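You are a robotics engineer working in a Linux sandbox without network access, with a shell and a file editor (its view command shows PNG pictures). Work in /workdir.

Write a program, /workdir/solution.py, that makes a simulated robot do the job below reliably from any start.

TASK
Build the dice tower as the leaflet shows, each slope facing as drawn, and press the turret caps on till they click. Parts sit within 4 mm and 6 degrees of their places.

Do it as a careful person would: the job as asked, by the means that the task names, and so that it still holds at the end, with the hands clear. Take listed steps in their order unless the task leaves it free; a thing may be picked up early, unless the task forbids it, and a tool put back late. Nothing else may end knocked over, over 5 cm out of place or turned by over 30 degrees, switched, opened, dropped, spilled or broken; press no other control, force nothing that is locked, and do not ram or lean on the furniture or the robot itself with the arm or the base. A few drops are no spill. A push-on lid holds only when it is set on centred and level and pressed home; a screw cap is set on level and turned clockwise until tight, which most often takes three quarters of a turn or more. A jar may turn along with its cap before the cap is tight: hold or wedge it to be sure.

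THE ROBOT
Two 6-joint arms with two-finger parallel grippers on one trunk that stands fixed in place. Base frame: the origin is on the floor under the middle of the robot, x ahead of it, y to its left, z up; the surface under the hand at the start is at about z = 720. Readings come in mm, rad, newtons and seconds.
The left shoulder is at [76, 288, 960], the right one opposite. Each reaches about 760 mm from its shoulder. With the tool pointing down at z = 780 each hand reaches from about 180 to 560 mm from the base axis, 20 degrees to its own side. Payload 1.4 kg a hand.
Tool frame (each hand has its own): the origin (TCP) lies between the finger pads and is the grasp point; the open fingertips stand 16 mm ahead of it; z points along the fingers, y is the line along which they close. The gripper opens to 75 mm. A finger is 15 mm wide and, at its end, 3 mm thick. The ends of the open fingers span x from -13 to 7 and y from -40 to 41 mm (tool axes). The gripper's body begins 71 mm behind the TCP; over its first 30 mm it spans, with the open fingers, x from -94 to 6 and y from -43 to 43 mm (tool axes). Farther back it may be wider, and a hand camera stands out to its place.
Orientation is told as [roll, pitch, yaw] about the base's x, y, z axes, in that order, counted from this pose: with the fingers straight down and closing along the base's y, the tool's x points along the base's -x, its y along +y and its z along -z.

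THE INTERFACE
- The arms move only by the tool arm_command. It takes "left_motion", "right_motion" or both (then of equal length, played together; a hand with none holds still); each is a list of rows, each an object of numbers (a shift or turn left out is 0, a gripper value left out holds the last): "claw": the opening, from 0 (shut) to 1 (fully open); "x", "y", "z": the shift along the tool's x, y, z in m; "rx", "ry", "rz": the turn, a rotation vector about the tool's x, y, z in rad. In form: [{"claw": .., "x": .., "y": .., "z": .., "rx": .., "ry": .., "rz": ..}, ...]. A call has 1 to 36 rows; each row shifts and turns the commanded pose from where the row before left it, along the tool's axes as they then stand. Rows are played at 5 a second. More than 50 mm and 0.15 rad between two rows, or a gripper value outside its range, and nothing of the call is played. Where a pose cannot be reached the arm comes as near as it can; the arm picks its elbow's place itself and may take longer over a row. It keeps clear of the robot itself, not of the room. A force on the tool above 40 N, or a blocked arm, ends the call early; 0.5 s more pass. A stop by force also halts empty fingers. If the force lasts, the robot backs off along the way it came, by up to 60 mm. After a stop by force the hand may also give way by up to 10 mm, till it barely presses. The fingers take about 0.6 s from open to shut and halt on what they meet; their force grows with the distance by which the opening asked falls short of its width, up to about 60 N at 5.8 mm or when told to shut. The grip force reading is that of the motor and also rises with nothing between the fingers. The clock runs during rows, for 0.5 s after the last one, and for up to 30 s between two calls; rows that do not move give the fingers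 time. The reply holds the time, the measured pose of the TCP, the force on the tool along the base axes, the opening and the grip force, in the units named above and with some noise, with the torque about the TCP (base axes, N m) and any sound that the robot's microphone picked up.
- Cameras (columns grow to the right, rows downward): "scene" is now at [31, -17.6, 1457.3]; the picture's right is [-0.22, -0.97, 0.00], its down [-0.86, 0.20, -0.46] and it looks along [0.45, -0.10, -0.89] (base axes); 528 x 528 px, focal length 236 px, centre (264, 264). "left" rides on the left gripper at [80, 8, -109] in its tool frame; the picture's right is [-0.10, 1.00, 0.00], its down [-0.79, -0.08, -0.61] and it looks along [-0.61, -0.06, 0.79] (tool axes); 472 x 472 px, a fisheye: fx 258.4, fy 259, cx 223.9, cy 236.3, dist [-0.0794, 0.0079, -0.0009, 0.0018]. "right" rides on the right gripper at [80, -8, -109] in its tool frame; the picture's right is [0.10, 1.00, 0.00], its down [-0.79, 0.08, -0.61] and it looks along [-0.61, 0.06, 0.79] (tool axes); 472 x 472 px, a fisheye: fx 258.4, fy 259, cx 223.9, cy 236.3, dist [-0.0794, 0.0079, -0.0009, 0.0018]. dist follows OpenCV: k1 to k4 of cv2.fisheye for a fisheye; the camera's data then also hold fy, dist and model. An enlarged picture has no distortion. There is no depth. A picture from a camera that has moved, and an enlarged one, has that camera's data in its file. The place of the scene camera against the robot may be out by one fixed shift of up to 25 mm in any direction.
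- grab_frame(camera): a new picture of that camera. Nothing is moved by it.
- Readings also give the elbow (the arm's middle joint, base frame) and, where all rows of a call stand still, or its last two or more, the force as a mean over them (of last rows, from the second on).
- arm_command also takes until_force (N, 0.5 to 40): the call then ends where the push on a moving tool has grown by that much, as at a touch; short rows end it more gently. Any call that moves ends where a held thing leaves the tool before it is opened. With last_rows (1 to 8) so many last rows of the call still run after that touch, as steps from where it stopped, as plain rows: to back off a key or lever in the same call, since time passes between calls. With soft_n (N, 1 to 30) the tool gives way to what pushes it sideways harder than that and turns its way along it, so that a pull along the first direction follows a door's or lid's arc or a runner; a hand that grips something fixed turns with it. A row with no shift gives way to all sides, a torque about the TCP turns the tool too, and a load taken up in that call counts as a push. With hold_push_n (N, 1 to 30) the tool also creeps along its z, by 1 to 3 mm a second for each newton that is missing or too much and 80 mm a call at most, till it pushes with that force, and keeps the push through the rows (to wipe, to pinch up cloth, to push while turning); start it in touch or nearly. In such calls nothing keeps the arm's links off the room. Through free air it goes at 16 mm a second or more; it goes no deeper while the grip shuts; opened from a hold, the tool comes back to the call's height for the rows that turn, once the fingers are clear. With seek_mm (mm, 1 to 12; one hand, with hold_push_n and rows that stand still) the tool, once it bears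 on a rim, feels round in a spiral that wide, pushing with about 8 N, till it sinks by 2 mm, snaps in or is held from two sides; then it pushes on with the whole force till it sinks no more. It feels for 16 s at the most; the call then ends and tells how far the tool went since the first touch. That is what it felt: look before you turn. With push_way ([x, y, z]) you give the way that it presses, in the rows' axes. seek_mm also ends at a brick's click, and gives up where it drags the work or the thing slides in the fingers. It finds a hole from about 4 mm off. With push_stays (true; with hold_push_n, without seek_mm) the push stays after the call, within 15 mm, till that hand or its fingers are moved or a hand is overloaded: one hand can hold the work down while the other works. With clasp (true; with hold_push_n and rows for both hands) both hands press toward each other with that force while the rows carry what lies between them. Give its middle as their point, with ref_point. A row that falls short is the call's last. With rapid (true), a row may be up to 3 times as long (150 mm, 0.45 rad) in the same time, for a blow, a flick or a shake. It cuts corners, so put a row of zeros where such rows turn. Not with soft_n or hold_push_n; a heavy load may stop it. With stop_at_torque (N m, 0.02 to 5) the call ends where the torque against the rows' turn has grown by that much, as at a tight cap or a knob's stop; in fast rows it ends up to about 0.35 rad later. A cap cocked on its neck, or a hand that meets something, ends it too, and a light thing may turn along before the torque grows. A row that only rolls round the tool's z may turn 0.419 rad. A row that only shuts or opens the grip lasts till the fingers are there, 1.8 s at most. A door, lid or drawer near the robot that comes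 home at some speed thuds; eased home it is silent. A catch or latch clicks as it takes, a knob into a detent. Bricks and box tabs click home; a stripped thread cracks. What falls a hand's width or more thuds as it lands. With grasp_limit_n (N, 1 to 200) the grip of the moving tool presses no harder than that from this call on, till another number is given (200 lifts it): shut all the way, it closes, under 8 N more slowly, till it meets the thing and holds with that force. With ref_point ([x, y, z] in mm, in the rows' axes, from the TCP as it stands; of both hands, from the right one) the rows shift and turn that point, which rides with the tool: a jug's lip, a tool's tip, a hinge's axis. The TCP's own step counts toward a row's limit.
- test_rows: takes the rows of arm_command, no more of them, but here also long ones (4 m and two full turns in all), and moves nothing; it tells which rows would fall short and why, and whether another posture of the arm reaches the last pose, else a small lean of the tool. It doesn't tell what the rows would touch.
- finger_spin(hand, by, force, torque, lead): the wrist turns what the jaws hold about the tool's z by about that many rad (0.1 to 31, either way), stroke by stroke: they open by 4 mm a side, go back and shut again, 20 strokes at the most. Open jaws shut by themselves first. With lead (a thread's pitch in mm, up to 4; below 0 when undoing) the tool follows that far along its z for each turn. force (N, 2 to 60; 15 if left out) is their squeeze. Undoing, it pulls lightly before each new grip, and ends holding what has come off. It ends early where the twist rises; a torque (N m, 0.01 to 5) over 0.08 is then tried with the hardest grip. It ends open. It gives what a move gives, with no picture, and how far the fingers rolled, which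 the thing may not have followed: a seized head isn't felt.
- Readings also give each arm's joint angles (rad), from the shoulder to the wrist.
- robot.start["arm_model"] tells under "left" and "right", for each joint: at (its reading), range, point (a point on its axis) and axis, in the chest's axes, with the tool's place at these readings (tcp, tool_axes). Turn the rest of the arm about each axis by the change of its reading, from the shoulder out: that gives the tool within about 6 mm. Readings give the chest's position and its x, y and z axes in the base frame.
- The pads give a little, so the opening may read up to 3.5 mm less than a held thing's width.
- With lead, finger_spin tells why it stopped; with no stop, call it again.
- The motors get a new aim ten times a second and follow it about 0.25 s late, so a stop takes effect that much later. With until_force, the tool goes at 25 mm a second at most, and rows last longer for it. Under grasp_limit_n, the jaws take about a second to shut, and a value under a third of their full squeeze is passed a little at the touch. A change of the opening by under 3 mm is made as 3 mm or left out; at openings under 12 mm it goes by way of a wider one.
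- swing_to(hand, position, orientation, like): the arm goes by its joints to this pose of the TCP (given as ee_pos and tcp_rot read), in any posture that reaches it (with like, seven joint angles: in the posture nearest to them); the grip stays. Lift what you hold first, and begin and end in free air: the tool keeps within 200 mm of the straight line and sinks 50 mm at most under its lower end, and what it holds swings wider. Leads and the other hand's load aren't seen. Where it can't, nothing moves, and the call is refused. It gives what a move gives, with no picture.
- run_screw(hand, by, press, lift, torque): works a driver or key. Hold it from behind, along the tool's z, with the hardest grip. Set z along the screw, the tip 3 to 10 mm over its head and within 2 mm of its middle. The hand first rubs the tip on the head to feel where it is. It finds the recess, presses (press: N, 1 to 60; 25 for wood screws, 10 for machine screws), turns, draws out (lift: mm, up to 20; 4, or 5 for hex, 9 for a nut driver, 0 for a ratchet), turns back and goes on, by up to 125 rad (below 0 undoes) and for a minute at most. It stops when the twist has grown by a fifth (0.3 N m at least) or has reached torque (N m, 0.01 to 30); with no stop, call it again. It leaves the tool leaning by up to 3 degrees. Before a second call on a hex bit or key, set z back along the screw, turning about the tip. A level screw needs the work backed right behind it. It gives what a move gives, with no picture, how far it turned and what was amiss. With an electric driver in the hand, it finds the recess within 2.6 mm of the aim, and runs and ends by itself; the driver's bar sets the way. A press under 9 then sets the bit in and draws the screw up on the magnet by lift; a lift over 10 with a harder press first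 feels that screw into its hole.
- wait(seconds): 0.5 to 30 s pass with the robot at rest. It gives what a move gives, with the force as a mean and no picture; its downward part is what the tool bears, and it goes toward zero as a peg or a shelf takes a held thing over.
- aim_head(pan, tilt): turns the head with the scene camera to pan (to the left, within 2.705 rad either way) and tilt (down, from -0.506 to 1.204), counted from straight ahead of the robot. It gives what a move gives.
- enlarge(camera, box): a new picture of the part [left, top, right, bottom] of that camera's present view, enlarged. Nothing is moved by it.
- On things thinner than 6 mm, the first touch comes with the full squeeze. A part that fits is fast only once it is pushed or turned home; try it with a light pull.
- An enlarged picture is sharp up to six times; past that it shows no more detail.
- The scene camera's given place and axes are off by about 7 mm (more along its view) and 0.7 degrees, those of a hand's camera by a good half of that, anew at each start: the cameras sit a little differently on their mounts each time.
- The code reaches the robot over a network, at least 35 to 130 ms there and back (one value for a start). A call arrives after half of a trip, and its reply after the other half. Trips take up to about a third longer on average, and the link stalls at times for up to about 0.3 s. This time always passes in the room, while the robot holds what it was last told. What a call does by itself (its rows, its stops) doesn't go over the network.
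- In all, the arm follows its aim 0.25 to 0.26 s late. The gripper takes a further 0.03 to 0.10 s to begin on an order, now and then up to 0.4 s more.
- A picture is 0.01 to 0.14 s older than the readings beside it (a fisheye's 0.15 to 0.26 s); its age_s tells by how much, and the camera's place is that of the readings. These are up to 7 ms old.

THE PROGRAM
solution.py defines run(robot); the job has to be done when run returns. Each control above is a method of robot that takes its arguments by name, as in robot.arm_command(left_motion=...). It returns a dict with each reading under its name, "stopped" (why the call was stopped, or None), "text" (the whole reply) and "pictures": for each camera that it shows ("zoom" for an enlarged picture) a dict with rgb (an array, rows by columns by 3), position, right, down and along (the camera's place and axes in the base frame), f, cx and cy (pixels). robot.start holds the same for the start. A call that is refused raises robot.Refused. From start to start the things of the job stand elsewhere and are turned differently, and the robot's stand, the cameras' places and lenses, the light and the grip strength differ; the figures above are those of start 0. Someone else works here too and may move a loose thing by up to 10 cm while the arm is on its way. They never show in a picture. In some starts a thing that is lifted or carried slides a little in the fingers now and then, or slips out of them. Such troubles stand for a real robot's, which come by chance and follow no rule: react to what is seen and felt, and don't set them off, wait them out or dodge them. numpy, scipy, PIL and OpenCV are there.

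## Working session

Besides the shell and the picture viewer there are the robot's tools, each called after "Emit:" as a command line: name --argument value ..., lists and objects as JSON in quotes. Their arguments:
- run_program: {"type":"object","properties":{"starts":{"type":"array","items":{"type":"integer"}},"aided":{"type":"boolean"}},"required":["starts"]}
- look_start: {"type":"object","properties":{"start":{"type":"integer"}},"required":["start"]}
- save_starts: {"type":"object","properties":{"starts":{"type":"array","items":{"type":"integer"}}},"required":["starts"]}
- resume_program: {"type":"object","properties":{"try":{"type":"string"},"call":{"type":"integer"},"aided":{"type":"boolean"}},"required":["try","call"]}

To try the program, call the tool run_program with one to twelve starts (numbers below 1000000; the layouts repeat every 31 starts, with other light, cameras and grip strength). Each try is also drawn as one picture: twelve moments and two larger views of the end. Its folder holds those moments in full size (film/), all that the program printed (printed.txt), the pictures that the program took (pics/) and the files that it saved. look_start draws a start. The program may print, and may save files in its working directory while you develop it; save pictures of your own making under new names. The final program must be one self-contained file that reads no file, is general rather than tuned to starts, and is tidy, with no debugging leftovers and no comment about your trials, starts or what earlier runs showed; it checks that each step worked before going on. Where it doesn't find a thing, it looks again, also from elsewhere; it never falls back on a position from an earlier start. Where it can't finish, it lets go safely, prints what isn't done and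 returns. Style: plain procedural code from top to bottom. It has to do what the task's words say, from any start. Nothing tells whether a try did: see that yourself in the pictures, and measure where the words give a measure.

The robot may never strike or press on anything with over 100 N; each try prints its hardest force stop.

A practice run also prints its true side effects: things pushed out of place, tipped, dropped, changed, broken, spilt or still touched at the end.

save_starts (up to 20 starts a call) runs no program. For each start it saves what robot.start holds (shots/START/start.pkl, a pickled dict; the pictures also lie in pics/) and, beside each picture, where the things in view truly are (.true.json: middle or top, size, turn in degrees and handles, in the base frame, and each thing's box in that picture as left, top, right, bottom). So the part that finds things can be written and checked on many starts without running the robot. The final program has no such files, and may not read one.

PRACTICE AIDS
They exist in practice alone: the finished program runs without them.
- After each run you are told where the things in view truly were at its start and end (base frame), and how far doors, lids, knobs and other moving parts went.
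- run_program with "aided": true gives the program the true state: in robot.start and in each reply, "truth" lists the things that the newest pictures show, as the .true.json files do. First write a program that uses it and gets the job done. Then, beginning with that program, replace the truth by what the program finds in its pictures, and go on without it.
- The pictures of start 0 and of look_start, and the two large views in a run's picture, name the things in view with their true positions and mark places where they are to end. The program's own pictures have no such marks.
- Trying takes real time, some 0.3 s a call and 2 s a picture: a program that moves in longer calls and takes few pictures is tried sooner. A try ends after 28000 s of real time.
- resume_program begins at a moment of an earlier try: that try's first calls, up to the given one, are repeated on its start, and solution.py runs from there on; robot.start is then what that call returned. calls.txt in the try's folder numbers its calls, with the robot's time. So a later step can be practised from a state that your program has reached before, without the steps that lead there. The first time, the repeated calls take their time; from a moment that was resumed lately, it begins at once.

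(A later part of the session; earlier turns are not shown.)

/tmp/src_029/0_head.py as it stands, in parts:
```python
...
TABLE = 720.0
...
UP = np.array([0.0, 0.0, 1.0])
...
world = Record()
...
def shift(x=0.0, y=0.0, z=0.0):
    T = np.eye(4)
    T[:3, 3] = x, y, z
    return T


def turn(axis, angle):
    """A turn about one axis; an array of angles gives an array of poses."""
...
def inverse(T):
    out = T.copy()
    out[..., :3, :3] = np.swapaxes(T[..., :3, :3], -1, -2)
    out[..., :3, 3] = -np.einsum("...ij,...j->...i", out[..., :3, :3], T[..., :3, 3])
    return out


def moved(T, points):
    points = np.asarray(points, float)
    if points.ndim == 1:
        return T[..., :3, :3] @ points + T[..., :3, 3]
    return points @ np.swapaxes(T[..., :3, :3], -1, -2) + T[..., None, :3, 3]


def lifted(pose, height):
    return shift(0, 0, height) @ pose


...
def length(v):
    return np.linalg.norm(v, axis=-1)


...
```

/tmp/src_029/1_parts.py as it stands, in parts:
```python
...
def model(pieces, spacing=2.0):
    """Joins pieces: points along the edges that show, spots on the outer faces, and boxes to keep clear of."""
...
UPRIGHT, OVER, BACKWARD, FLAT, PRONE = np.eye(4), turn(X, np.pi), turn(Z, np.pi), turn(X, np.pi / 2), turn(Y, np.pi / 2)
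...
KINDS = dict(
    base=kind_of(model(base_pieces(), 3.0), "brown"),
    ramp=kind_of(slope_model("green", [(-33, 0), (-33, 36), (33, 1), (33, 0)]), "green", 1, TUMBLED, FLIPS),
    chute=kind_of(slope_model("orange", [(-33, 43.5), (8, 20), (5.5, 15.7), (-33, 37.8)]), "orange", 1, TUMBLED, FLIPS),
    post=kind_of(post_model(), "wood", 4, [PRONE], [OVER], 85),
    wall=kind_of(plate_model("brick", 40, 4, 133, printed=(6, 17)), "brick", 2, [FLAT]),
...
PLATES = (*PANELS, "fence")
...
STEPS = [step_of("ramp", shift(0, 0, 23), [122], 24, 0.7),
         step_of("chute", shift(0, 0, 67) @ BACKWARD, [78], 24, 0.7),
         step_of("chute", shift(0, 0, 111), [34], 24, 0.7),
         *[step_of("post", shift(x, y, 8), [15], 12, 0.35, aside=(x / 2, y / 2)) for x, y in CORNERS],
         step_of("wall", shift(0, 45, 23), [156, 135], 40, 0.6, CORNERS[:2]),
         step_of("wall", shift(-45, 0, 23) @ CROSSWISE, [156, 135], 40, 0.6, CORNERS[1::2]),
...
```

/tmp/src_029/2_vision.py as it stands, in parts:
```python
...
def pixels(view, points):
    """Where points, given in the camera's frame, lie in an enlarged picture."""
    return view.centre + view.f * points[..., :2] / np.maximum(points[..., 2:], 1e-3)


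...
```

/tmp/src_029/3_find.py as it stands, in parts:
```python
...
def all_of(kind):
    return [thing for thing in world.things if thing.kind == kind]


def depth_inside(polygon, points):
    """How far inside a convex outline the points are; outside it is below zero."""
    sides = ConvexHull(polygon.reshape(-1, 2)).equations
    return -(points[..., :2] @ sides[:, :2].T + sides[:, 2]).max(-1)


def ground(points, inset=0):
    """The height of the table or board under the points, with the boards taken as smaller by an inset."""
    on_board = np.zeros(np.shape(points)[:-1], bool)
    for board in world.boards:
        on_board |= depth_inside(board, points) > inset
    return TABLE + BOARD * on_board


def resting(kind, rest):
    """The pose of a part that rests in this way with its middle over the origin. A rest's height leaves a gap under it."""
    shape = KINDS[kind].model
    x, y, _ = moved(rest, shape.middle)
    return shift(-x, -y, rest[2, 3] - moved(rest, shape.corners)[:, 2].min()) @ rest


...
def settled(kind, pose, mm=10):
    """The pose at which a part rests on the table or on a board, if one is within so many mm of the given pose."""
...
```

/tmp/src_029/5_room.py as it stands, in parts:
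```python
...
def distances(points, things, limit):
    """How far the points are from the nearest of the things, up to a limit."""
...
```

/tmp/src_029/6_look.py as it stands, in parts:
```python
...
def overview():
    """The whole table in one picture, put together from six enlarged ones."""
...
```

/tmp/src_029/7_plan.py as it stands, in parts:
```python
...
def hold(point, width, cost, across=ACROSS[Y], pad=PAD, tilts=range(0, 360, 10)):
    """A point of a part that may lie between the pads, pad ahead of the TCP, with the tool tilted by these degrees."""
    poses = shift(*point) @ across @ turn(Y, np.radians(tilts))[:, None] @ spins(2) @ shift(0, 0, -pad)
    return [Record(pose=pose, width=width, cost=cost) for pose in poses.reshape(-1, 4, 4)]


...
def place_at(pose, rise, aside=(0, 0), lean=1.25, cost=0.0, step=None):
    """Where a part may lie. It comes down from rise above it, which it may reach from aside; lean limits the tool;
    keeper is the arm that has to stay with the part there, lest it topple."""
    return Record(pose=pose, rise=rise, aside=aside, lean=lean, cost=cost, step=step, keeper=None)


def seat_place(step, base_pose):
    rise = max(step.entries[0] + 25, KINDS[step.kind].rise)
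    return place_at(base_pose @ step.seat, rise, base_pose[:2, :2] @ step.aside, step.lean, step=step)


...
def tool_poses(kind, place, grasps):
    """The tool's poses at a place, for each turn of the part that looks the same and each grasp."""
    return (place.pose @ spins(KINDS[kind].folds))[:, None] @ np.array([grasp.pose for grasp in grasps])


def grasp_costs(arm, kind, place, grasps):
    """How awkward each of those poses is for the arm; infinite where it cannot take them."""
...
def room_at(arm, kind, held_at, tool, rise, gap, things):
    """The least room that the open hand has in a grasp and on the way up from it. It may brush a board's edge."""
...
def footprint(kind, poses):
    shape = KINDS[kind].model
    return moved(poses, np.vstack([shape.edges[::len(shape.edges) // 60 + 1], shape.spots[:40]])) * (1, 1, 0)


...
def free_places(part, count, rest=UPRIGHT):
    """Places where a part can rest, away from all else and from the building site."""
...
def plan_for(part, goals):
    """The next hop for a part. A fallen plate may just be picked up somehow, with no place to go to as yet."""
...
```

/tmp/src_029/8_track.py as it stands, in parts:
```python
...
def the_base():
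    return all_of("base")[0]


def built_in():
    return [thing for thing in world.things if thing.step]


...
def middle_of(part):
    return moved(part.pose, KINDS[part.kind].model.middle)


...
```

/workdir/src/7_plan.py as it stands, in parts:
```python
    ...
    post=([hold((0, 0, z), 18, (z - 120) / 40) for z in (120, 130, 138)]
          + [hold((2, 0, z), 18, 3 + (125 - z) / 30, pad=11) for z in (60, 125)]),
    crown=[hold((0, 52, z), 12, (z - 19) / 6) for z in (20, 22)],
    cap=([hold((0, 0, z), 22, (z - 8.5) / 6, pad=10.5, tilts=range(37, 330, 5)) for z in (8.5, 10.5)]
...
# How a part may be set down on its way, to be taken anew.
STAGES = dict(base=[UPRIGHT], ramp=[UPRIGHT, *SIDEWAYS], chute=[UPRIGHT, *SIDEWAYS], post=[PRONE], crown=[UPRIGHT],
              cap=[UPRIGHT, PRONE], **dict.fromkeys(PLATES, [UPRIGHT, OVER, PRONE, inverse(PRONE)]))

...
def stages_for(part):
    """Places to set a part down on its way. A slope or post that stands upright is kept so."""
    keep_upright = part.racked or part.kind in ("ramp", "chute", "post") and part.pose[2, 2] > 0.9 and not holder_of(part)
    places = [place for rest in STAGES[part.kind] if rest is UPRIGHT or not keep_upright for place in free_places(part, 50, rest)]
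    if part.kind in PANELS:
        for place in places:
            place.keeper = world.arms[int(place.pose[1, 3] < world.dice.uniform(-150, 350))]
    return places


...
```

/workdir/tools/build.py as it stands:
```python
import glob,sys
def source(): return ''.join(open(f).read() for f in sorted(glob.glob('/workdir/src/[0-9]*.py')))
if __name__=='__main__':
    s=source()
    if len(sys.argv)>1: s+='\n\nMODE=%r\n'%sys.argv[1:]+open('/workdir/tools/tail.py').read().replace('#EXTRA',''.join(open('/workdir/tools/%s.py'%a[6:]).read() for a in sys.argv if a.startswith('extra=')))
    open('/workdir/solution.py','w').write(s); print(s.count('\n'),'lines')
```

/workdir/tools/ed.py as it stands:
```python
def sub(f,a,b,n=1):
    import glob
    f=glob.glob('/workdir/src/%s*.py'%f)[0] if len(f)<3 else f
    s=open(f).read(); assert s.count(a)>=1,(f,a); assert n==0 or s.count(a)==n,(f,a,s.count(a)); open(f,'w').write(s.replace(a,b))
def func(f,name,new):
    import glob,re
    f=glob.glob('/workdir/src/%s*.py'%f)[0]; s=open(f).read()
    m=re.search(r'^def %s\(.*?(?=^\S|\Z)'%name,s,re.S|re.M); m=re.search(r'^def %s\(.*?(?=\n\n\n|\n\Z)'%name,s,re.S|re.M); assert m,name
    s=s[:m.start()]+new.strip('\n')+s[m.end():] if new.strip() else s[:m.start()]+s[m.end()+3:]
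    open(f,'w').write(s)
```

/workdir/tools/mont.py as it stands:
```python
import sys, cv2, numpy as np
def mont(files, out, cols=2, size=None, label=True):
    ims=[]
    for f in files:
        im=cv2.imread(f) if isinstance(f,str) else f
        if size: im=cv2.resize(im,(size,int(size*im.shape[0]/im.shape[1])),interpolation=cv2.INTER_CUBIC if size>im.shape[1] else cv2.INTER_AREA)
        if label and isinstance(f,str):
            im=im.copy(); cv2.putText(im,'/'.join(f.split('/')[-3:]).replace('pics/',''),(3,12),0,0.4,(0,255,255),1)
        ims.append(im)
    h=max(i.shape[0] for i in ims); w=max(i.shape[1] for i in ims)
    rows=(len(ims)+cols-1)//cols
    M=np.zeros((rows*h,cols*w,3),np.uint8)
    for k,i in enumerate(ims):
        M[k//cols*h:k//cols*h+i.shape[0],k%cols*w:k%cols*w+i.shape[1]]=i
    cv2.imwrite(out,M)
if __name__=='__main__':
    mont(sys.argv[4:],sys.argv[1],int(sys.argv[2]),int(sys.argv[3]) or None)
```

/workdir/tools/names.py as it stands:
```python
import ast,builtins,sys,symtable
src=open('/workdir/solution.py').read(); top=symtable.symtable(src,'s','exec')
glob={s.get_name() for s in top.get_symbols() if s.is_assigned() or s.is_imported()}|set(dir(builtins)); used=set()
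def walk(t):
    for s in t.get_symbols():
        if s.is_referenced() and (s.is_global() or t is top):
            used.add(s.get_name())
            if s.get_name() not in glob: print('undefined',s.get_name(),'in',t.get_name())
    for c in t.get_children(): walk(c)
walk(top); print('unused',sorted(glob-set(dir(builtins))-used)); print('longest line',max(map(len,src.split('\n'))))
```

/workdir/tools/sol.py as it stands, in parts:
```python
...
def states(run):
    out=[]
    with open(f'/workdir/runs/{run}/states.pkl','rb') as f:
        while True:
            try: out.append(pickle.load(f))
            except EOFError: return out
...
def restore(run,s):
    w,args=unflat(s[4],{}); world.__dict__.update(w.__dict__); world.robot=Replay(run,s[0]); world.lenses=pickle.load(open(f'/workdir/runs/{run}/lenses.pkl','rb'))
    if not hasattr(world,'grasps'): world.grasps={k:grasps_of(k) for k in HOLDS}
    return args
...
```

Emit:
run_program --starts '[67,73]'

```text
start 67: the program ran to its end; ended at 1904 s after 1081 calls; force stops 0; side effects: none; picture: runs/029_start67/film.png
truly, at the start (base frame, mm): dice tower base middle [589.0, -4.0, 792.0], turned 72.0 degrees; dice ramp middle [362.0, 478.0, 742.0], turned -176.0 degrees; dice chute middle [360.0, 305.0, 750.0], turned 169.0 degrees; dice chute middle [392.0, 69.0, 742.0], turned -22.0 degrees; corner post middle [343.0, -240.0, 813.0], turned -91.0 degrees; corner post middle [342.0, -295.0, 813.0], turned -91.0 degrees; corner post middle [341.0, -350.0, 813.0], turned -91.0 degrees; corner post middle [339.0, -405.0, 813.0], turned -91.0 degrees; wall panel middle [523.0, -244.0, 794.0], turned -1.0 degrees; wall panel middle [521.0, -354.0, 794.0], turned -1.0 degrees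; gate panel middle [519.0, -409.0, 794.0], turned -1.0 degrees; window panel middle [522.0, -299.0, 794.0], turned -1.0 degrees; tower crown middle [553.0, 291.0, 741.0], turned 82.0 degrees; end fence middle [407.0, -281.0, 745.0], turned -91.0 degrees; turret cap middle [430.0, 350.0, 739.0], turned -30.0 degrees; turret cap middle [652.0, 184.0, 731.0], turned 51.0 degrees
truly, at the end (base frame, mm): dice tower base middle [428.0, -79.0, 792.0], turned -13.0 degrees; dice ramp middle [367.0, -65.0, 765.0], turned -14.0 degrees; dice chute middle [368.0, -65.0, 853.0], turned -13.0 degrees; dice chute middle [367.0, -65.0, 809.0], turned 167.0 degrees; corner post middle [421.0, -31.0, 813.0], turned -13.0 degrees; corner post middle [333.0, -11.0, 813.0], turned -12.0 degrees; corner post middle [402.0, -119.0, 813.0], turned 167.0 degrees; corner post middle [314.0, -99.0, 813.0], turned 77.0 degrees; wall panel middle [377.0, -21.0, 809.0], turned -13.0 degrees; wall panel middle [324.0, -56.0, 809.0], turned 77.0 degrees; gate panel middle [411.0, -76.0, 809.0], turned 78.0 degrees; window panel middle [358.0, -109.0, 809.0], turned -13.0 degrees; tower crown middle [368.0, -65.0, 891.0], turned -13.0 degrees; end fence middle [538.0, -103.0, 745.0], turned -103.0 degrees; turret cap middle [402.0, -119.0, 904.0], turned 180.0 degrees; turret cap middle [314.0, -99.0, 904.0], turned 155.0 degrees
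The tower is built.
calls 1081 sim 1904.1 real 2575 cpu 180

start 73: the program ran to its end; ended at 1957 s after 1111 calls; force stops 0; side effects: none; picture: runs/029_start73/film.png
truly, at the start (base frame, mm): dice tower base middle [550.0, -40.0, 792.0], turned -16.0 degrees; dice ramp middle [348.0, 59.0, 742.0], turned 57.0 degrees; dice chute middle [340.0, 443.0, 747.0], turned 70.0 degrees; dice chute middle [368.0, 343.0, 750.0], turned -115.0 degrees; corner post middle [363.0, -229.0, 813.0], turned -101.0 degrees; corner post middle [352.0, -283.0, 813.0], turned -101.0 degrees; corner post middle [342.0, -337.0, 813.0], turned -101.0 degrees; corner post middle [331.0, -391.0, 813.0], turned -101.0 degrees; wall panel middle [540.0, -264.0, 794.0], turned -11.0 degrees; wall panel middle [518.0, -372.0, 794.0], turned -11.0 degrees; gate panel middle [508.0, -426.0, 794.0], turned -11.0 degrees; window panel middle [529.0, -318.0, 794.0], turned -11.0 degrees; tower crown middle [491.0, 176.0, 741.0], turned 79.0 degrees; end fence middle [419.0, -281.0, 745.0], turned -101.0 degrees; turret cap middle [636.0, 506.0, 731.0], turned 117.0 degrees; turret cap middle [479.0, 321.0, 739.0], turned 136.0 degrees
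truly, at the end (base frame, mm): dice tower base middle [450.0, -116.0, 792.0], turned -12.0 degrees; dice ramp middle [389.0, -103.0, 765.0], turned -11.0 degrees; dice chute middle [389.0, -104.0, 853.0], turned -12.0 degrees; dice chute middle [389.0, -103.0, 809.0], turned 167.0 degrees; corner post middle [442.0, -69.0, 813.0], turned -12.0 degrees; corner post middle [354.0, -50.0, 813.0], turned -12.0 degrees; corner post middle [424.0, -157.0, 813.0], turned -101.0 degrees; corner post middle [336.0, -139.0, 813.0], turned 78.0 degrees; wall panel middle [398.0, -60.0, 809.0], turned -12.0 degrees; wall panel middle [346.0, -94.0, 809.0], turned 78.0 degrees; gate panel middle [433.0, -113.0, 809.0], turned 78.0 degrees; window panel middle [379.0, -148.0, 809.0], turned -12.0 degrees; tower crown middle [389.0, -104.0, 891.0], turned -12.0 degrees; end fence middle [419.0, -281.0, 745.0], turned -101.0 degrees; turret cap middle [424.0, -157.0, 904.0], turned -62.0 degrees; turret cap middle [442.0, -69.0, 904.0], turned 30.0 degrees
Trying again: the right arm did not get there (stopped in row 8 (right hand): the held thing left the tool; the commanded pose is now the measured one).
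Trying again: no way to take the cap.
Trying again: no way to take the cap.
Trying again: no way to take the cap.
Trying again: no way to take the cap.
Trying again: no way to take the cap.
Trying again: no way to take the cap.
Trying again: no way to take the cap.
Trying again: no way to take the cap.
Stopped: no way to take the cap.
Not built in: cap, fence.
calls 1111 sim 1943.9 real 2612 cpu 227
```

```bash
cd /workdir; grep -n "left the tool" runs/029_start73/trace.txt | cut -c1-80 | head -3; n=$(grep "left the tool" runs/029_start73/trace.txt | head -1 | awk '{print $1}'); tools/s 029_start73 $((n-12)) $((n+32)) 220 | grep -v "line_up\|route"
```

```text
539: 723 1274.4   !! {'stopped': 'stopped in row 8 (right hand): the held thing 
540: 724 1275.2   RAISE build_in Trouble('the right arm did not get there (stopp
 713 1257.7 = look_at_part True q 0.93 [-0.7 0.7 -0.5][-0.7 0.6 0.0] tilt 1.9
 722 1271.7 = find_in_fingers True q 0.93 grip [2.8 -0.6 19.0 -119.2 -118.9 14.0]
 722 1271.7 build_in right place[432 -78 888 -13] T[430 -80 909 13] 
 723 1274.4 !! {'stopped': 'stopped in row 8 (right hand): the held thing left the tool; the commanded pose is now the measured one', 'heard': 'thud', 'stopped in row 8 (right hand)': 'the held thing left the tool; 
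 724 1275.2 RAISE build_in Trouble('the right arm did not get there (stopped in row 8 (right hand): the held thing left the tool; the commanded pose is now the measured one)') 
 725 1276.8 survey 
 732 1283.4 = search_table fence@[407 -287 728 78 0] cap@[483 302 739 -59 90] cap@[564 310 739 -113 90] cap@[620 491 731 -153 90] cap@[627 -64 736 51 119]
 732 1283.4 do_step 12
 732 1283.4 look_closely cap@[627 -64 736 51 119] 
 735 1295.5 RAISE do_step Replan() 
 735 1295.5 do_step 12
 735 1295.5 = plan_hop None cap@[627 -65 736 50 119]
 735 1295.5 = plan_hop None cap@[627 -65 736 50 119]
 735 1295.5 = plan_hop left grasp[2 0 10 22] T[474 316 745 52] place[327 178 728 174] T[331 183 745 38] 2 q[0.28 0.75 1.98 0.10 0.87 1.17][-0.02 0.93 1.81 0.82 0.53 -0.84]
 737 1309.9 take left cap@[483 302 739 -59 90] 22 T[474 316 745 52] 
 740 1317.5 = look_at_part True q 0.96 [-4.1 0.5 -2.3][-0.7 -0.4 -0.9] tilt 90.8
 746 1326.6 = look_at_part True q 0.83 [-0.6 1.9 -0.4][1.0 0.6 1.0] tilt 89.6
```

View /workdir/runs/029_start73/film.png

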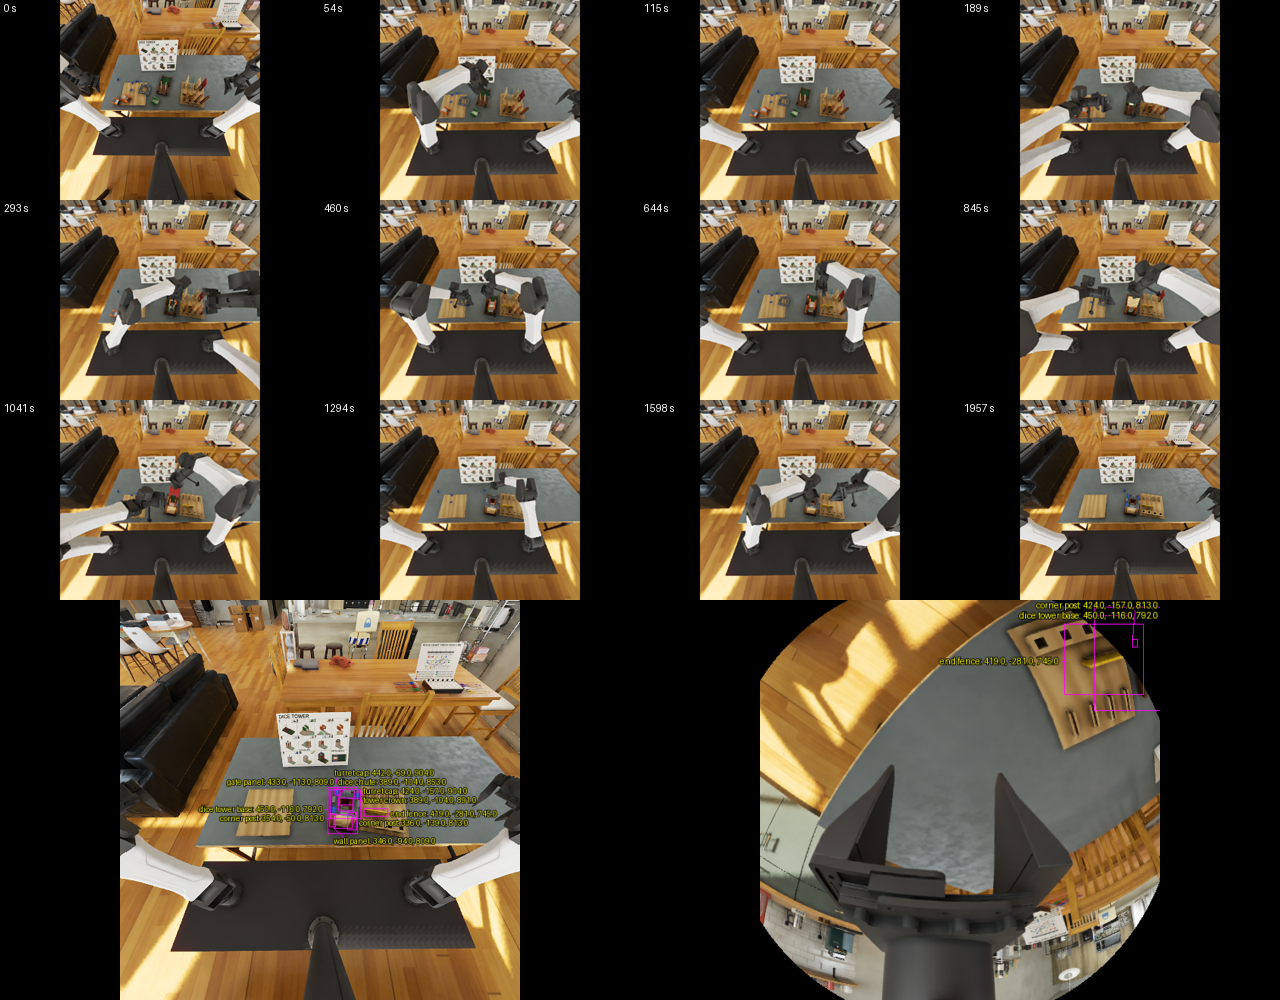

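```bash
cd /workdir/tools && cat > /tmp/c.py <<'E'
import sys; sys.path.insert(0,'/workdir/tools')
from sol import *
r='029_start73'; S=states(r); s=[s for s in S if s[2]=='survey'][-1]; restore(r,s)
calls=[int(l.split()[0]) for l in open(f'/workdir/runs/{r}/calls.txt') if 'enlarge' in l]; world.robot.n=min(c for c in calls if c>s[0])-1
v=overview(); part=[t for t in all_of('cap') if not t.step][0]; print(part.pose, all_of('leaflet')[0].pose, world.boards)
u=pixels(v,moved(inverse(world.head),middle_of(part))).astype(int); mont([cv2.resize(v.rgb[max(u[1]-130,0):u[1]+130,u[0]-130:u[0]+130,::-1],(520,520),interpolation=cv2.INTER_CUBIC)],'/workdir/v/a.png',1,520)
part.pose=settled('cap',part.pose,5); print(part.pose)
G=world.grasps['cap']; pl=place_at(part.pose,part.rise); T=tool_poses('cap',pl,G); things=[t for t in world.things if t is not part]
import collections
for arm in world.arms:
    c=grasp_costs(arm,'cap',pl,G); idx=np.argwhere(np.isfinite(c)); print(arm.name,len(idx)); out=[]
    for s_,g in idx[:400]:
        rr=[(round(room_at(arm,'cap',G[g].pose,T[s_,g],55,G[g].width+5,[t]),1),t.kind) for t in things if t.kind in('leaflet','base','rack','crown','gate','trunk')]
        out.append((min(rr),G[g].width,T[s_,g][:3,2].round(2)))
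    print(sorted(out,key=lambda x:-x[0][0])[:8]); print(collections.Counter(o[0][1] for o in out))
E
python3 /tmp/c.py; sed -n '1,/^def route/p' /workdir/src/5_room.py
```

```text
[[  0.31   0.77   0.56 626.7 ]
 [  0.37  -0.64   0.67 -64.58]
 [  0.87   0.    -0.49 735.99]
 [  0.     0.     0.     1.  ]] [[  1.   0.   0. 766.]
 [  0.   1.   0.  22.]
 [  0.   0.   1. 720.]
 [  0.   0.   0.   1.]] [array([[ 270.53, -424.13],
       [ 319.87, -189.25],
       [ 544.55, -481.68],
       [ 593.89, -246.81]]), array([[302., 412.],
       [302., 152.],
       [586., 152.],
       [586., 412.]], dtype=float32)]
[[  0.31   0.77   0.56 626.7 ]
 [  0.37  -0.64   0.67 -64.58]
 [  0.87   0.    -0.49 735.99]
 [  0.     0.     0.     1.  ]]
left 0
[]
Counter()
right 7
[((np.float64(33.0), 'base'), np.float64(24.532324747942983), array([ 0.48,  0.24, -0.85])), ((np.float64(28.5), 'crown'), np.float64(25.529459435647723), array([ 0.46,  0.23, -0.86])), ((np.float64(19.0), 'base'), np.float64(24.532324747942983), array([ 0.58,  0.33, -0.74])), ((np.float64(11.2), 'base'), np.float64(25.529459435647723), array([ 0.61,  0.24, -0.76])), ((np.float64(-4.2), 'base'), np.float64(24.532324747942983), array([ 0.67,  0.42, -0.62])), ((np.float64(-11.2), 'base'), np.float64(25.529459435647723), array([ 0.73,  0.24, -0.64])), ((np.float64(-20.4), 'base'), np.float64(24.532324747942983), array([ 0.29,  0.73, -0.62]))]
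Counter({'base': 6, 'crown': 1})


# ---------------------------------------------------------------- keeping clear

MARGIN = 28.0
LEVERS = np.array([500, 500, 420, 300, 240, 140])
FINGER = KINDS["finger_b"].model
FINGER_POINTS = np.vstack([FINGER.edges[::2], FINGER.spots[:90], FINGER.corners])
HAND_BALLS = np.array([(x, y, -86, 17) for x in np.linspace(-83, -7, 6) for y in np.linspace(-33, 33, 5)]
                      + [(-84, y, -68, 12) for y in np.linspace(-33, 33, 5)]
                      + [(-44, 0, z, 37) for z in range(-125, -200, -24)]
                      + [(x, 0, -137, 17) for x in (0, 22, 44, 66)] + [(92, y, -125, 20) for y in (-9, 9)], float)
WRIST_BALLS = np.array([(-58, 0, 0, 44), (-82, 0, 0, 44), (-25, 0, -50, 36)], float)
FOREARM_BALLS = np.array([(0, 0, z, 48) for z in range(-250, 1, 50)], float)
HAND_OUTLINE = np.array([(x, 0, z, 1.0) for x, z in ((5.6, 16), (-5.3, 16), (-16.6, 4), (-97, -55), (102, -113))])
HEEL = np.array([(x, y, -57) for x in (-95, 6) for y in (-45, 0, 45)], float)


def finger_things(pose, gap):
    return [new_thing(kind, pose @ shift(0, side * gap / 2)) for kind, side in (("finger_a", -1), ("finger_b", 1))]


def arm_things(arm, joints=None):
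    frames = arm_frames(arm, joints_now(arm) if joints is None else joints)
    return finger_things(frames[6], arm.gap) + [new_thing("hand", frames[6]), new_thing("wrist", frames[4])] + [
        new_thing("limb", frames[k] @ shift(0, 0, -250)) for k in (2, 3)]


def obstacles(arm):
    return [thing for thing in world.things if thing is not arm.held] + arm_things(other(arm))


def hand_balls(gap):
    """Balls that stand for the hand, as rows of place and radius in the tool's frame."""
    finger = np.c_[FINGER_POINTS + (0, gap / 2, 0), np.zeros(len(FINGER_POINTS))]
    return np.vstack([finger, finger * (1, -1, 1, 1), HAND_BALLS])


def distances(points, things, limit):
    """How far the points are from the nearest of the things, up to a limit."""
    least = np.full(points.shape[:-1], float(limit))
    for thing in things:
        shape, berth = KINDS[thing.kind].model, KINDS[thing.kind].berth
        middle = moved(thing.pose, shape.middle)
        close = np.einsum("...i,...i->...", points - middle, points - middle) < (shape.radius + berth + limit) ** 2
        if close.any():
            least[close] = np.minimum(least[close], box_distances(points[close], thing.pose, shape.boxes) - berth)
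    return least


def clearance(arm, joints, gap, things, carried=None, floor=True):
    """For each row of joint angles, how far the arm and what it carries stay from the things and the table."""
    frames, balls = arm_frames(arm, joints), hand_balls(gap)
    if carried is not None:
        shape = KINDS[carried.kind].model
        outside = moved(arm.grip, np.vstack([shape.spots[:120], shape.edges[::len(shape.edges) // 100 + 1]]))
        balls = np.vstack([balls, np.c_[outside, np.zeros(len(outside))]])
    groups = (frames[6], balls), (frames[4], WRIST_BALLS), (frames[3], FOREARM_BALLS)
    points = np.concatenate([moved(frame, some[:, :3]) for frame, some in groups], -2)
    radii = np.concatenate([some[:, 3] for _, some in groups])
    room = points[..., 2] - ground(points, 6) + (1.5 if floor else 50)
    for some, limit in ((radii == 0, MARGIN + 5), (radii > 0, 110)):
        room[:, some] = np.minimum(room[:, some], distances(points[:, some], things, limit))
    camera = moved(inverse(frames[1]) @ frames[6], HAND_BALLS[-2:, :3])
    from_upper_arm = length(camera - camera.clip(0, LINKS[1][:3, 3])).min(-1) - 62
    return np.minimum((room - radii).min(-1), from_upper_arm)


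def span(a, b):
    return length((a - b) * LEVERS)


def route(arm, goal):
```

View /workdir/v/a.png

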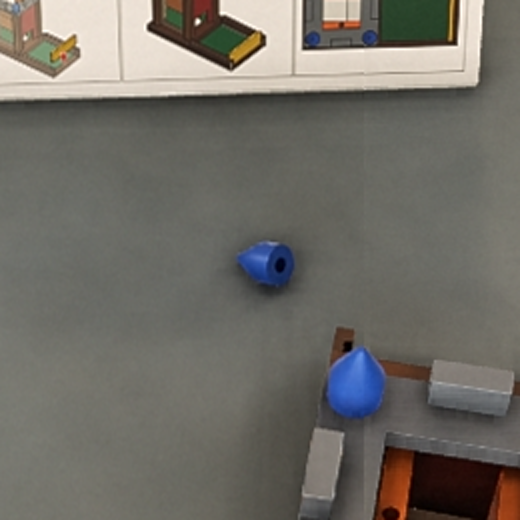

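```bash
cd /workdir/tools && cat dry3.py; grep -h "left the tool" ../runs/0{1,2}*/printed.txt | wc -l; for f in $(grep -l "left the tool" ../runs/0{1,2}*/trace.txt); do echo $f $(grep -B12 -m1 "left the tool" $f | grep -E " (take|build_in|set_down|hover_at|lower_to) " | tail -2 | cut -c1-90); done
```

```text
from dry2 import *
import dry2
a,b=int(sys.argv[2]),int(sys.argv[3])
for d in sorted(glob.glob('/workdir/runs/%s_*'%sys.argv[1])):
    run=os.path.basename(d); S=[s for s in states(run) if s[2]=='do_step' and s[3]==a]
    if not S: continue
    restore(run,S[0]); dry2.LOG=[]
    for part in built_in(): part.step = min(STEPS, key=lambda k: (k.kind != part.kind, length(k.seat[:3, 3] - part.seat[:3, 3])))
    for t in world.things: t.failures=[]
    try: until(b)
    except (Trouble,AttributeError) as e: dry2.LOG.append('FAIL')
    print(run,' '.join(dry2.LOG),flush=True)
25
../runs/016_start2/trace.txt 104 228.2 take left ramp@[457 322 720 -85 0] grasp[-20 0 26 58] T[455 346 753 30]
../runs/016_start3/trace.txt 199 437.0 set_down left place[559 216 720 -86] T[559 218 754 10]
../runs/016_start4/trace.txt
../runs/016_start5/trace.txt 814 1517.2 take right crown@[382 -85 879 77 0] grasp[0 52 20 12] T[370 -135 907 10]
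../runs/016_start8/trace.txt 118 250.7 take left base@[331 -139 720 -13 0] grasp[80 57 20 10] T[418 -100 747 30]
../runs/020_start18/trace.txt 65 144.9 set_down right place[400 -110 720 -13] T[467 -183 748 10]
../runs/021_start12/trace.txt 121 316.0 build_in left place[359 -73 745 -13] T[365 -45 779 40]
../runs/021_start18/trace.txt 1125 2290.4 take left cap@[628 264 731 -23 90] grasp[-2 0 10 22] T[613 271 738 50] 1138 2312.2 set_down left place[359 110 728 -24] T[362 116 745 40]
../runs/021_start2/trace.txt 232 492.1 build_in left place[383 -110 832 -13] T[377 -108 863 50]
../runs/021_start5/trace.txt 761 1461.8 take left cap@[412 358 739 149 90] grasp[-2 0 8 22] T[420 354 750 0]
../runs/021_start8/trace.txt 508 955.2 take right window@[537 -400 728 -1 0] grasp[0 0 118 4] T[534 -400 854 20] 518 971.8 build_in right place[374 -192 743 -13] T[372 -192 868 20]
../runs/022_start12/trace.txt 340 735.5 take right post@[249 -308 728 -2 0] grasp[0 0 120 18] T[249 -308 856 0] 350 753.9 build_in right place[327 -16 728 -12] T[327 -17 856 0]
../runs/022_start2/trace.txt 2186 3602.6 build_in right place[385 -113 879 -14] T[369 -163 908 20]
../runs/022_start45/trace.txt 607 1171.9 take right window@[526 -372 728 -13 0] grasp[0 0 118 4] T[524 -371 854 20] 619 1192.3 build_in right place[369 -128 743 -12] T[366 -129 868 20]
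../runs/022_start50/trace.txt 780 1528.1 set_down right place[396 110 728 -166] T[389 112 745 40] 782 1536.8 RAISE set_down Replan()
../runs/023_start2/trace.txt 481 818.3 take right wall@[536 -505 728 4 0] grasp[0 0 127 4] T[532 -505 862 30] 493 838.3 build_in right place[341 -100 745 77] T[341 -104 879 30]
../runs/023_start69/trace.txt 514 893.7 take right wall@[475 -468 728 -5 0] grasp[0 0 127 4] T[471 -468 862 30] 525 912.2 build_in right place[318 -61 744 77] T[317 -65 877 30]
../runs/029_start73/trace.txt 706 1241.9 take right cap@[374 85 720 129 0] 22 T[372 84 741 13] 722 1271.7 build_in right place[432 -78 888 -13] T[430 -80 909 13]
```

```bash
cd /workdir && cat > /tmp/e.py <<'E'
import sys; sys.path.insert(0,'/workdir/tools')
from ed import *
sub('7','cap=[UPRIGHT, PRONE], **','cap=KINDS["cap"].rests, **')
E
python3 /tmp/e.py; cd tools; cat > fall.py <<'E'
from sol import *
kind=sys.argv[1]; N=int(sys.argv[2]); rng=np.random.default_rng(1); res=[]
ks=[i for i,s in enumerate(STEPS) if s.kind==kind]
W=[]
for d in sorted(glob.glob('/workdir/runs/02[239]_*')):
    run=os.path.basename(d); S=states(run)
    for k in ks:
        s=[s for s in S if s[2]=='do_step' and s[3]==k]
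        if s: W.append((run,s[-1],k))
while len(res)<N:
    run,s,k=W[rng.integers(len(W))]; restore(run,s)
    if any(a.held for a in world.arms): continue
    for part in built_in(): part.step = min(STEPS, key=lambda k: (k.kind != part.kind, length(k.seat[:3, 3] - part.seat[:3, 3])))
    seat=seat_place(STEPS[k],the_base().pose); P=[p for p in all_of(kind) if not p.step]
    if not P: continue
    part=min(P,key=lambda p:length(middle_of(p)-seat.pose[:3,3])); others=[t for t in world.things if t is not part]
    for _ in range(200):
        rests=KINDS[kind].rests; j=rng.integers(1 if kind in ('post',*PLATES) else 0,len(rests))
        xy=(middle_of(part)+rng.uniform()*(seat.pose[:3,3]-middle_of(part)))[:2]+rng.normal(size=2)*(80 if kind=='cap' else 40)
        pose=shift(*xy)@turn(Z,rng.uniform(0,7))@resting(kind,rests[j]); g=ground(footprint(kind,pose[None]))[0]; pose=lifted(pose,g.max())
        if np.ptp(g)==0 and distances(moved(pose,KINDS[kind].model.edges)+UP*2,others,9).min()>0.5 and depth_inside(world.table,xy)>15: break
    else: continue
    part.pose,part.racked,part.failures=pose,False,[]; t=time.time(); p=plan_for(part,[seat]); res.append(bool(p))
    if not p or len(sys.argv)>3: print(run,k,'rest',j,middle_of(part).round(),'base',moved(inverse(the_base().pose),middle_of(part)).round(),'axis',pose[:3,2],'room %.0f'%distances(moved(pose,KINDS[kind].model.edges)*(1,1,0)+(TABLE+16)*UP,others,99).min(),p and len(p.tools)//2,round(time.time()-t),flush=True)
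print(kind,np.mean(res))
E
(timeout 570 python3 fall.py cap 30 > /tmp/f1.txt 2>&1 &); for k in post chute crown; do timeout 190 python3 fall.py $k 24; done; cat /tmp/f1.txt
```

```text
022_start45 5 rest 1 [ 455. -345.  737.] base [ 130. -240.   21.] axis [ 0.13 -0.99  0.  ] room 3 None 9
022_start10 5 rest 1 [ 395. -263.  729.] base [  72. -184.   10.] axis [-0.98  0.2   0.  ] room 39 None 1
029_start73 5 rest 1 [ 362. -353.  737.] base [  38. -244.   19.] axis [-0.26 -0.97  0.  ] room 3 None 18
023_start66 5 rest 1 [ 304. -346.  737.] base [ -21. -269.   20.] axis [0.07 1.   0.  ] room 3 None 6
post 0.8333333333333334
chute 1.0
022_start44 11 rest 1 [577.   6. 733.] base [172. 134.  13.] axis [ 0. -0. -1.] room 10 None 1
023_start66 11 rest 1 [314.  61. 733.] base [-99. 131.  13.] axis [ 0. -0. -1.] room 3 None 1
022_start12 11 rest 1 [402. 278. 741.] base [-49. 342.  20.] axis [ 0.  0. -1.] room 99 None 1
022_start47 11 rest 1 [518.  13. 733.] base [ 69. 202.  12.] axis [ 0. -0. -1.] room 37 None 1
023_start47 11 rest 1 [515. -34. 733.] base [ 79. 154.  12.] axis [ 0. -0. -1.] room 24 None 1
029_start67 11 rest 1 [463.  61. 733.] base [ 68. 144.  12.] axis [ 0. -0. -1.] room 19 None 1
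022_start40 11 rest 1 [470.  62. 733.] base [ 57. 143.  13.] axis [ 0. -0. -1.] room 3 None 1
023_start47 11 rest 1 [459. -47. 733.] base [ 26. 129.  12.] axis [ 0. -0. -1.] room 4 None 1
022_start37 11 rest 1 [489. 182. 741.] base [102. 216.  17.] axis [ 0. -0. -1.] room 5 None 1
crown 0.625
022_start2 12 rest 0 [ 292. -148.  735.] base [-81. -56.  15.] axis [0. 0. 1.] room 8 None 50
```

```bash
cd /workdir && cat > /tmp/e.py <<'E'
import sys; sys.path.insert(0,'/workdir/tools')
from ed import *
sub('7','''    crown=[hold((0, 52, z), 12, (z - 19) / 6) for z in (20, 22)],''','''    crown=[hold((0, 52, z), 12, (z - 19) / 6) for z in (20, 22)] + [hold((0, 44, z), 28, 8) for z in (3, 8)],''')
sub('7','crown=[UPRIGHT],','crown=[UPRIGHT, PRONE],')
sub('7','''3 + (125 - z) / 30, pad=11) for z in (60, 125)]''','''3 + abs(125 - z) / 30, pad=11) for z in (20, 60, 95, 125, 141)]''')
sub('7','''part.kind in ("ramp", "chute", "post") and part.pose''','''part.kind not in ("cap", *PLATES) and part.pose''')
sub('7','A slope or post that stands upright is kept so.','A slope, post or crown that stands upright is kept so.')
E
python3 /tmp/e.py; cd tools; (timeout 400 python3 fall.py cap 12 v > /tmp/f1.txt 2>&1 &); for k in post crown; do timeout 190 python3 fall.py $k 24; done; sleep 60; cat /tmp/f1.txt
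```

```text
022_start45 5 rest 1 [ 455. -345.  737.] base [ 130. -240.   21.] axis [ 0.13 -0.99  0.  ] room 3 None 6
022_start10 5 rest 1 [ 395. -263.  729.] base [  72. -184.   10.] axis [-0.98  0.2   0.  ] room 39 None 2
post 0.9166666666666666
022_start44 11 rest 1 [577.   6. 733.] base [172. 134.  13.] axis [ 0. -0. -1.] room 10 None 19
023_start66 11 rest 1 [314.  61. 733.] base [-99. 131.  13.] axis [ 0. -0. -1.] room 3 None 21
022_start12 11 rest 1 [402. 278. 741.] base [-49. 342.  20.] axis [ 0.  0. -1.] room 99 None 17
022_start47 11 rest 1 [518.  13. 733.] base [ 69. 202.  12.] axis [ 0. -0. -1.] room 37 None 15
023_start47 11 rest 1 [515. -34. 733.] base [ 79. 154.  12.] axis [ 0. -0. -1.] room 24 None 18
029_start67 11 rest 1 [463.  61. 733.] base [ 68. 144.  12.] axis [ 0. -0. -1.] room 19 None 18
022_start40 11 rest 1 [470.  62. 733.] base [ 57. 143.  13.] axis [ 0. -0. -1.] room 3 None 14
023_start47 11 rest 1 [459. -47. 733.] base [ 26. 129.  12.] axis [ 0. -0. -1.] room 4 None 13
022_start37 11 rest 1 [489. 182. 741.] base [102. 216.  17.] axis [ 0. -0. -1.] room 5 None 12
crown 0.625
022_start44 12 rest 2 [459.   3. 729.] base [ 57. 107.  10.] axis [ 0.86  0.17 -0.49] room 29 022_start40 15 rest 0 [359.  15. 735.] base [-41.  74.  16.] axis [0. 0. 1.] room 1 None 93
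cap 0.9333333333333333
est 2 [326. 178. 737.] base [-89. 214.  16.] axis [-0.3  -0.82 -0.49] room 99 3 4
022_start40 14 rest 2 [453.  13. 729.] base [48. 95.  9.] axis [-0.74 -0.46 -0.49] room 23 3 9
023_start70 15 rest 0 [495.  43. 735.] base [ 66. 214.  16.] axis [0. 0. 1.] room 99 1 4
023_start70 15 rest 0 [317. -78. 735.] base [-81.  56.  16.] axis [0. 0. 1.] room 8 2 26
023_start47 13 rest 2 [ 263. -116.  729.] base [-149.   24.    8.] axis [ 0.87  0.04 -0.49] room 74 4 9
023_start70 12 rest 1 [326. -42. 731.] base [-80.  92.   9.] axis [0.06 1.   0.  ] room 18 3 5
023_start47 15 rest 1 [397. -12. 731.] base [-40. 153.  11.] axis [ 0. -1.  0.] room 76 3 5
029_start67 12 rest 2 [535. 193. 737.] base [111. 293.  19.] axis [ 0.11 -0.87 -0.49] room 99 3 4
023_start70 12 rest 2 [379. -11. 729.] base [-35. 134.   7.] axis [-0.86  0.17 -0.49] room 62 3 4
022_start2 12 rest 0 [ 292. -148.  735.] base [-81. -56.  15.] axis [0. 0. 1.] room 8 None 77
cap 0.9166666666666666
```

```bash
cd /workdir && cat > /tmp/e.py <<'E'
import sys; sys.path.insert(0,'/workdir/tools')
from ed import *
sub('7','''[hold((0, 44, z), 28, 8) for z in (3, 8)]''','''[hold((x, 44, 2), 28, 8) for x in (-14, 14)]''')
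E
python3 /tmp/e.py; cd tools; timeout 300 python3 fall.py crown 16 v
```

```text
022_start44 11 rest 1 [577.   6. 733.] base [172. 134.  13.] axis [ 0. -0. -1.] room 10 None 14
023_start50 11 rest 0 [507. 106. 741.] base [ 80. 212.  20.] axis [0. 0. 1.] room 4 1 0
023_start47 11 rest 0 [484.   1. 733.] base [ 41. 182.  12.] axis [0. 0. 1.] room 22 1 0
023_start66 11 rest 1 [314.  61. 733.] base [-99. 131.  13.] axis [ 0. -0. -1.] room 3 None 14
029_start73 11 rest 0 [489.  57. 733.] base [ 71. 185.  12.] axis [0. 0. 1.] room 43 1 0
022_start12 11 rest 1 [402. 278. 741.] base [-49. 342.  20.] axis [ 0.  0. -1.] room 99 None 11
022_start38 11 rest 0 [401. 121. 741.] base [ -4. 194.  20.] axis [0. 0. 1.] room 5 1 0
022_start47 11 rest 0 [562. -40. 733.] base [124. 161.  12.] axis [0. 0. 1.] room 18 1 0
022_start47 11 rest 0 [513. -22. 733.] base [ 72. 166.  12.] axis [0. 0. 1.] room 23 1 0
022_start47 11 rest 1 [518.  13. 733.] base [ 69. 202.  12.] axis [ 0. -0. -1.] room 37 None 12
022_start10 11 rest 0 [440. 247. 741.] base [  5. 324.  18.] axis [0. 0. 1.] room 12 1 0
023_start50 11 rest 0 [538.  98. 741.] base [112. 212.  20.] axis [0. 0. 1.] room 13 1 0
023_start47 11 rest 1 [515. -34. 733.] base [ 79. 154.  12.] axis [ 0. -0. -1.] room 24 None 12
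029_start67 11 rest 0 [442.  73. 733.] base [ 45. 152.  12.] axis [0. 0. 1.] room 26 1 0
022_start10 11 rest 0 [517. 238. 741.] base [ 82. 331.  18.] axis [0. 0. 1.] room 49 1 0
029_start67 11 rest 1 [463.  61. 733.] base [ 68. 144.  12.] axis [ 0. -0. -1.] room 19 None 14
crown 0.625
```

```bash
cd /workdir/tools; cat > /tmp/c.py <<'E'
import sys; sys.path.insert(0,'/workdir/tools')
from sol import *
r='022_start12'; s=[s for s in states(r) if s[2]=='do_step' and s[3]==11][-1]; restore(r,s); part=all_of('crown')[0]
part.pose=shift(402,278,728)@resting('crown',OVER); G=world.grasps['crown']; things=[t for t in world.things if t is not part]
def ok(pl):
    T=tool_poses('crown',pl,G); out={}
    for arm in world.arms:
        c=grasp_costs(arm,'crown',pl,G)
        for s_,g in np.argwhere(np.isfinite(c)): out[g]=max(out.get(g,-9),room_at(arm,'crown',G[g].pose,T[s_,g],55,G[g].width+5,things))
    return out
def show(o): print(sorted({(G[g].width,int(moved(G[g].pose,(0,0,8))[0]),int(round(np.degrees(np.arctan2(G[g].pose[0,2],G[g].pose[2,2])))),int(np.sign(G[g].pose[1,1])),int(v)) for g,v in o.items()}))
show(ok(place_at(part.pose,55))); P=free_places(part,12,PRONE); print(len(P)); o={}
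for p in P:
    for g,v in ok(p).items(): o[g]=max(o.get(g,-9),v)
show(o)
E
python3 /tmp/c.py
```

```text
[(28, -14, -50, 1, 33), (28, -14, -40, 1, 33), (28, -14, -30, -1, 33), (28, -14, -30, 1, 33), (28, -14, -20, -1, 33), (28, -14, -20, 1, 33), (28, -14, -10, -1, 33), (28, -14, -10, 1, 33), (28, -14, 0, -1, 33), (28, -14, 0, 1, 33), (28, -14, 10, -1, 33), (28, -14, 20, -1, 33), (28, -14, 30, -1, 33), (28, -14, 40, -1, 33), (28, 13, -50, 1, 33), (28, 13, -20, 1, 33), (28, 14, -40, 1, 33), (28, 14, -30, 1, 33), (28, 14, -10, 1, 33), (28, 14, 0, -1, 33), (28, 14, 0, 1, 33), (28, 14, 10, -1, 33), (28, 14, 10, 1, 33), (28, 14, 20, -1, 33), (28, 14, 20, 1, 33), (28, 14, 30, -1, 33), (28, 14, 30, 1, 33), (28, 14, 40, -1, 33), (28, 14, 50, -1, 33)]
12
[(12, 0, -160, 1, -1), (12, 0, -160, 1, 33), (12, 0, -150, -1, 33), (12, 0, -150, 1, 33), (12, 0, -140, -1, 33), (12, 0, -140, 1, 33), (12, 0, -130, -1, -1), (12, 0, -130, -1, 33), (12, 0, -120, -1, 33), (12, 0, -110, -1, 33), (12, 0, -100, -1, 33), (12, 0, -90, -1, 33), (12, 0, 90, 1, 33), (12, 0, 100, 1, 33), (12, 0, 110, 1, 33), (12, 0, 120, 1, 33), (12, 0, 130, 1, -1), (12, 0, 130, 1, 33), (12, 0, 140, -1, 33), (12, 0, 140, 1, 33), (12, 0, 150, -1, 33), (12, 0, 150, 1, 33), (12, 0, 160, -1, -1), (28, -14, -140, -1, -1), (28, -14, -130, -1, -1), (28, -14, -120, -1, -1), (28, -14, -110, -1, -1), (28, -14, -70, 1, -1), (28, -14, -60, 1, -1), (28, -14, -50, 1, -1), (28, -14, -40, 1, -1), (28, -14, -30, -1, -1), (28, -14, 20, -1, -1), (28, -14, 30, -1, -1), (28, -14, 40, -1, -1), (28, -14, 50, -1, -1), (28, -14, 140, 1, -1), (28, -14, 150, 1, -1), (28, -14, 160, 1, -1), (28, -13, 60, -1, -1), (28, 13, -160, -1, -1), (28, 13, -60, 1, -1), (28, 13, -50, 1, -1), (28, 13, -20, 1, -1), (28, 14, -150, -1, -1), (28, 14, -140, -1, -1), (28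, 14, -40, 1, -1), (28, 14, -30, 1, -1), (28, 14, 30, 1, -1), (28, 14, 40, -1, -1), (28, 14, 50, -1, -1), (28, 14, 60, -1, -1), (28, 14, 70, -1, -1), (28, 14, 110, 1, -1), (28, 14, 120, 1, -1), (28, 14, 130, 1, -1), (28, 14, 140, 1, -1)]
```

```bash
cd /workdir && cat > /tmp/e.py <<'E'
import sys; sys.path.insert(0,'/workdir/tools')
from ed import *
sub('7',''' + [hold((x, 44, 2), 28, 8) for x in (-14, 14)]''','')
sub('7','crown=[UPRIGHT, PRONE],','crown=[UPRIGHT],')
sub('7','''part.kind not in ("cap", *PLATES) and part.pose''','''part.kind in ("ramp", "chute", "post") and part.pose''')
sub('7','A slope, post or crown that stands upright is kept so.','A slope or post that stands upright is kept so.')
E
python3 /tmp/e.py; python3 tools/names.py; python3 tools/build.py dev=1; rm -rf /tmp/src_030; cp -r src /tmp/src_030; df -h /workdir | tail -1
```

```text
unused ['cap_hold', 'os', 'state']
longest line 323
2488 lines
/dev/vda        252G  3.9G   78G   5% /
```

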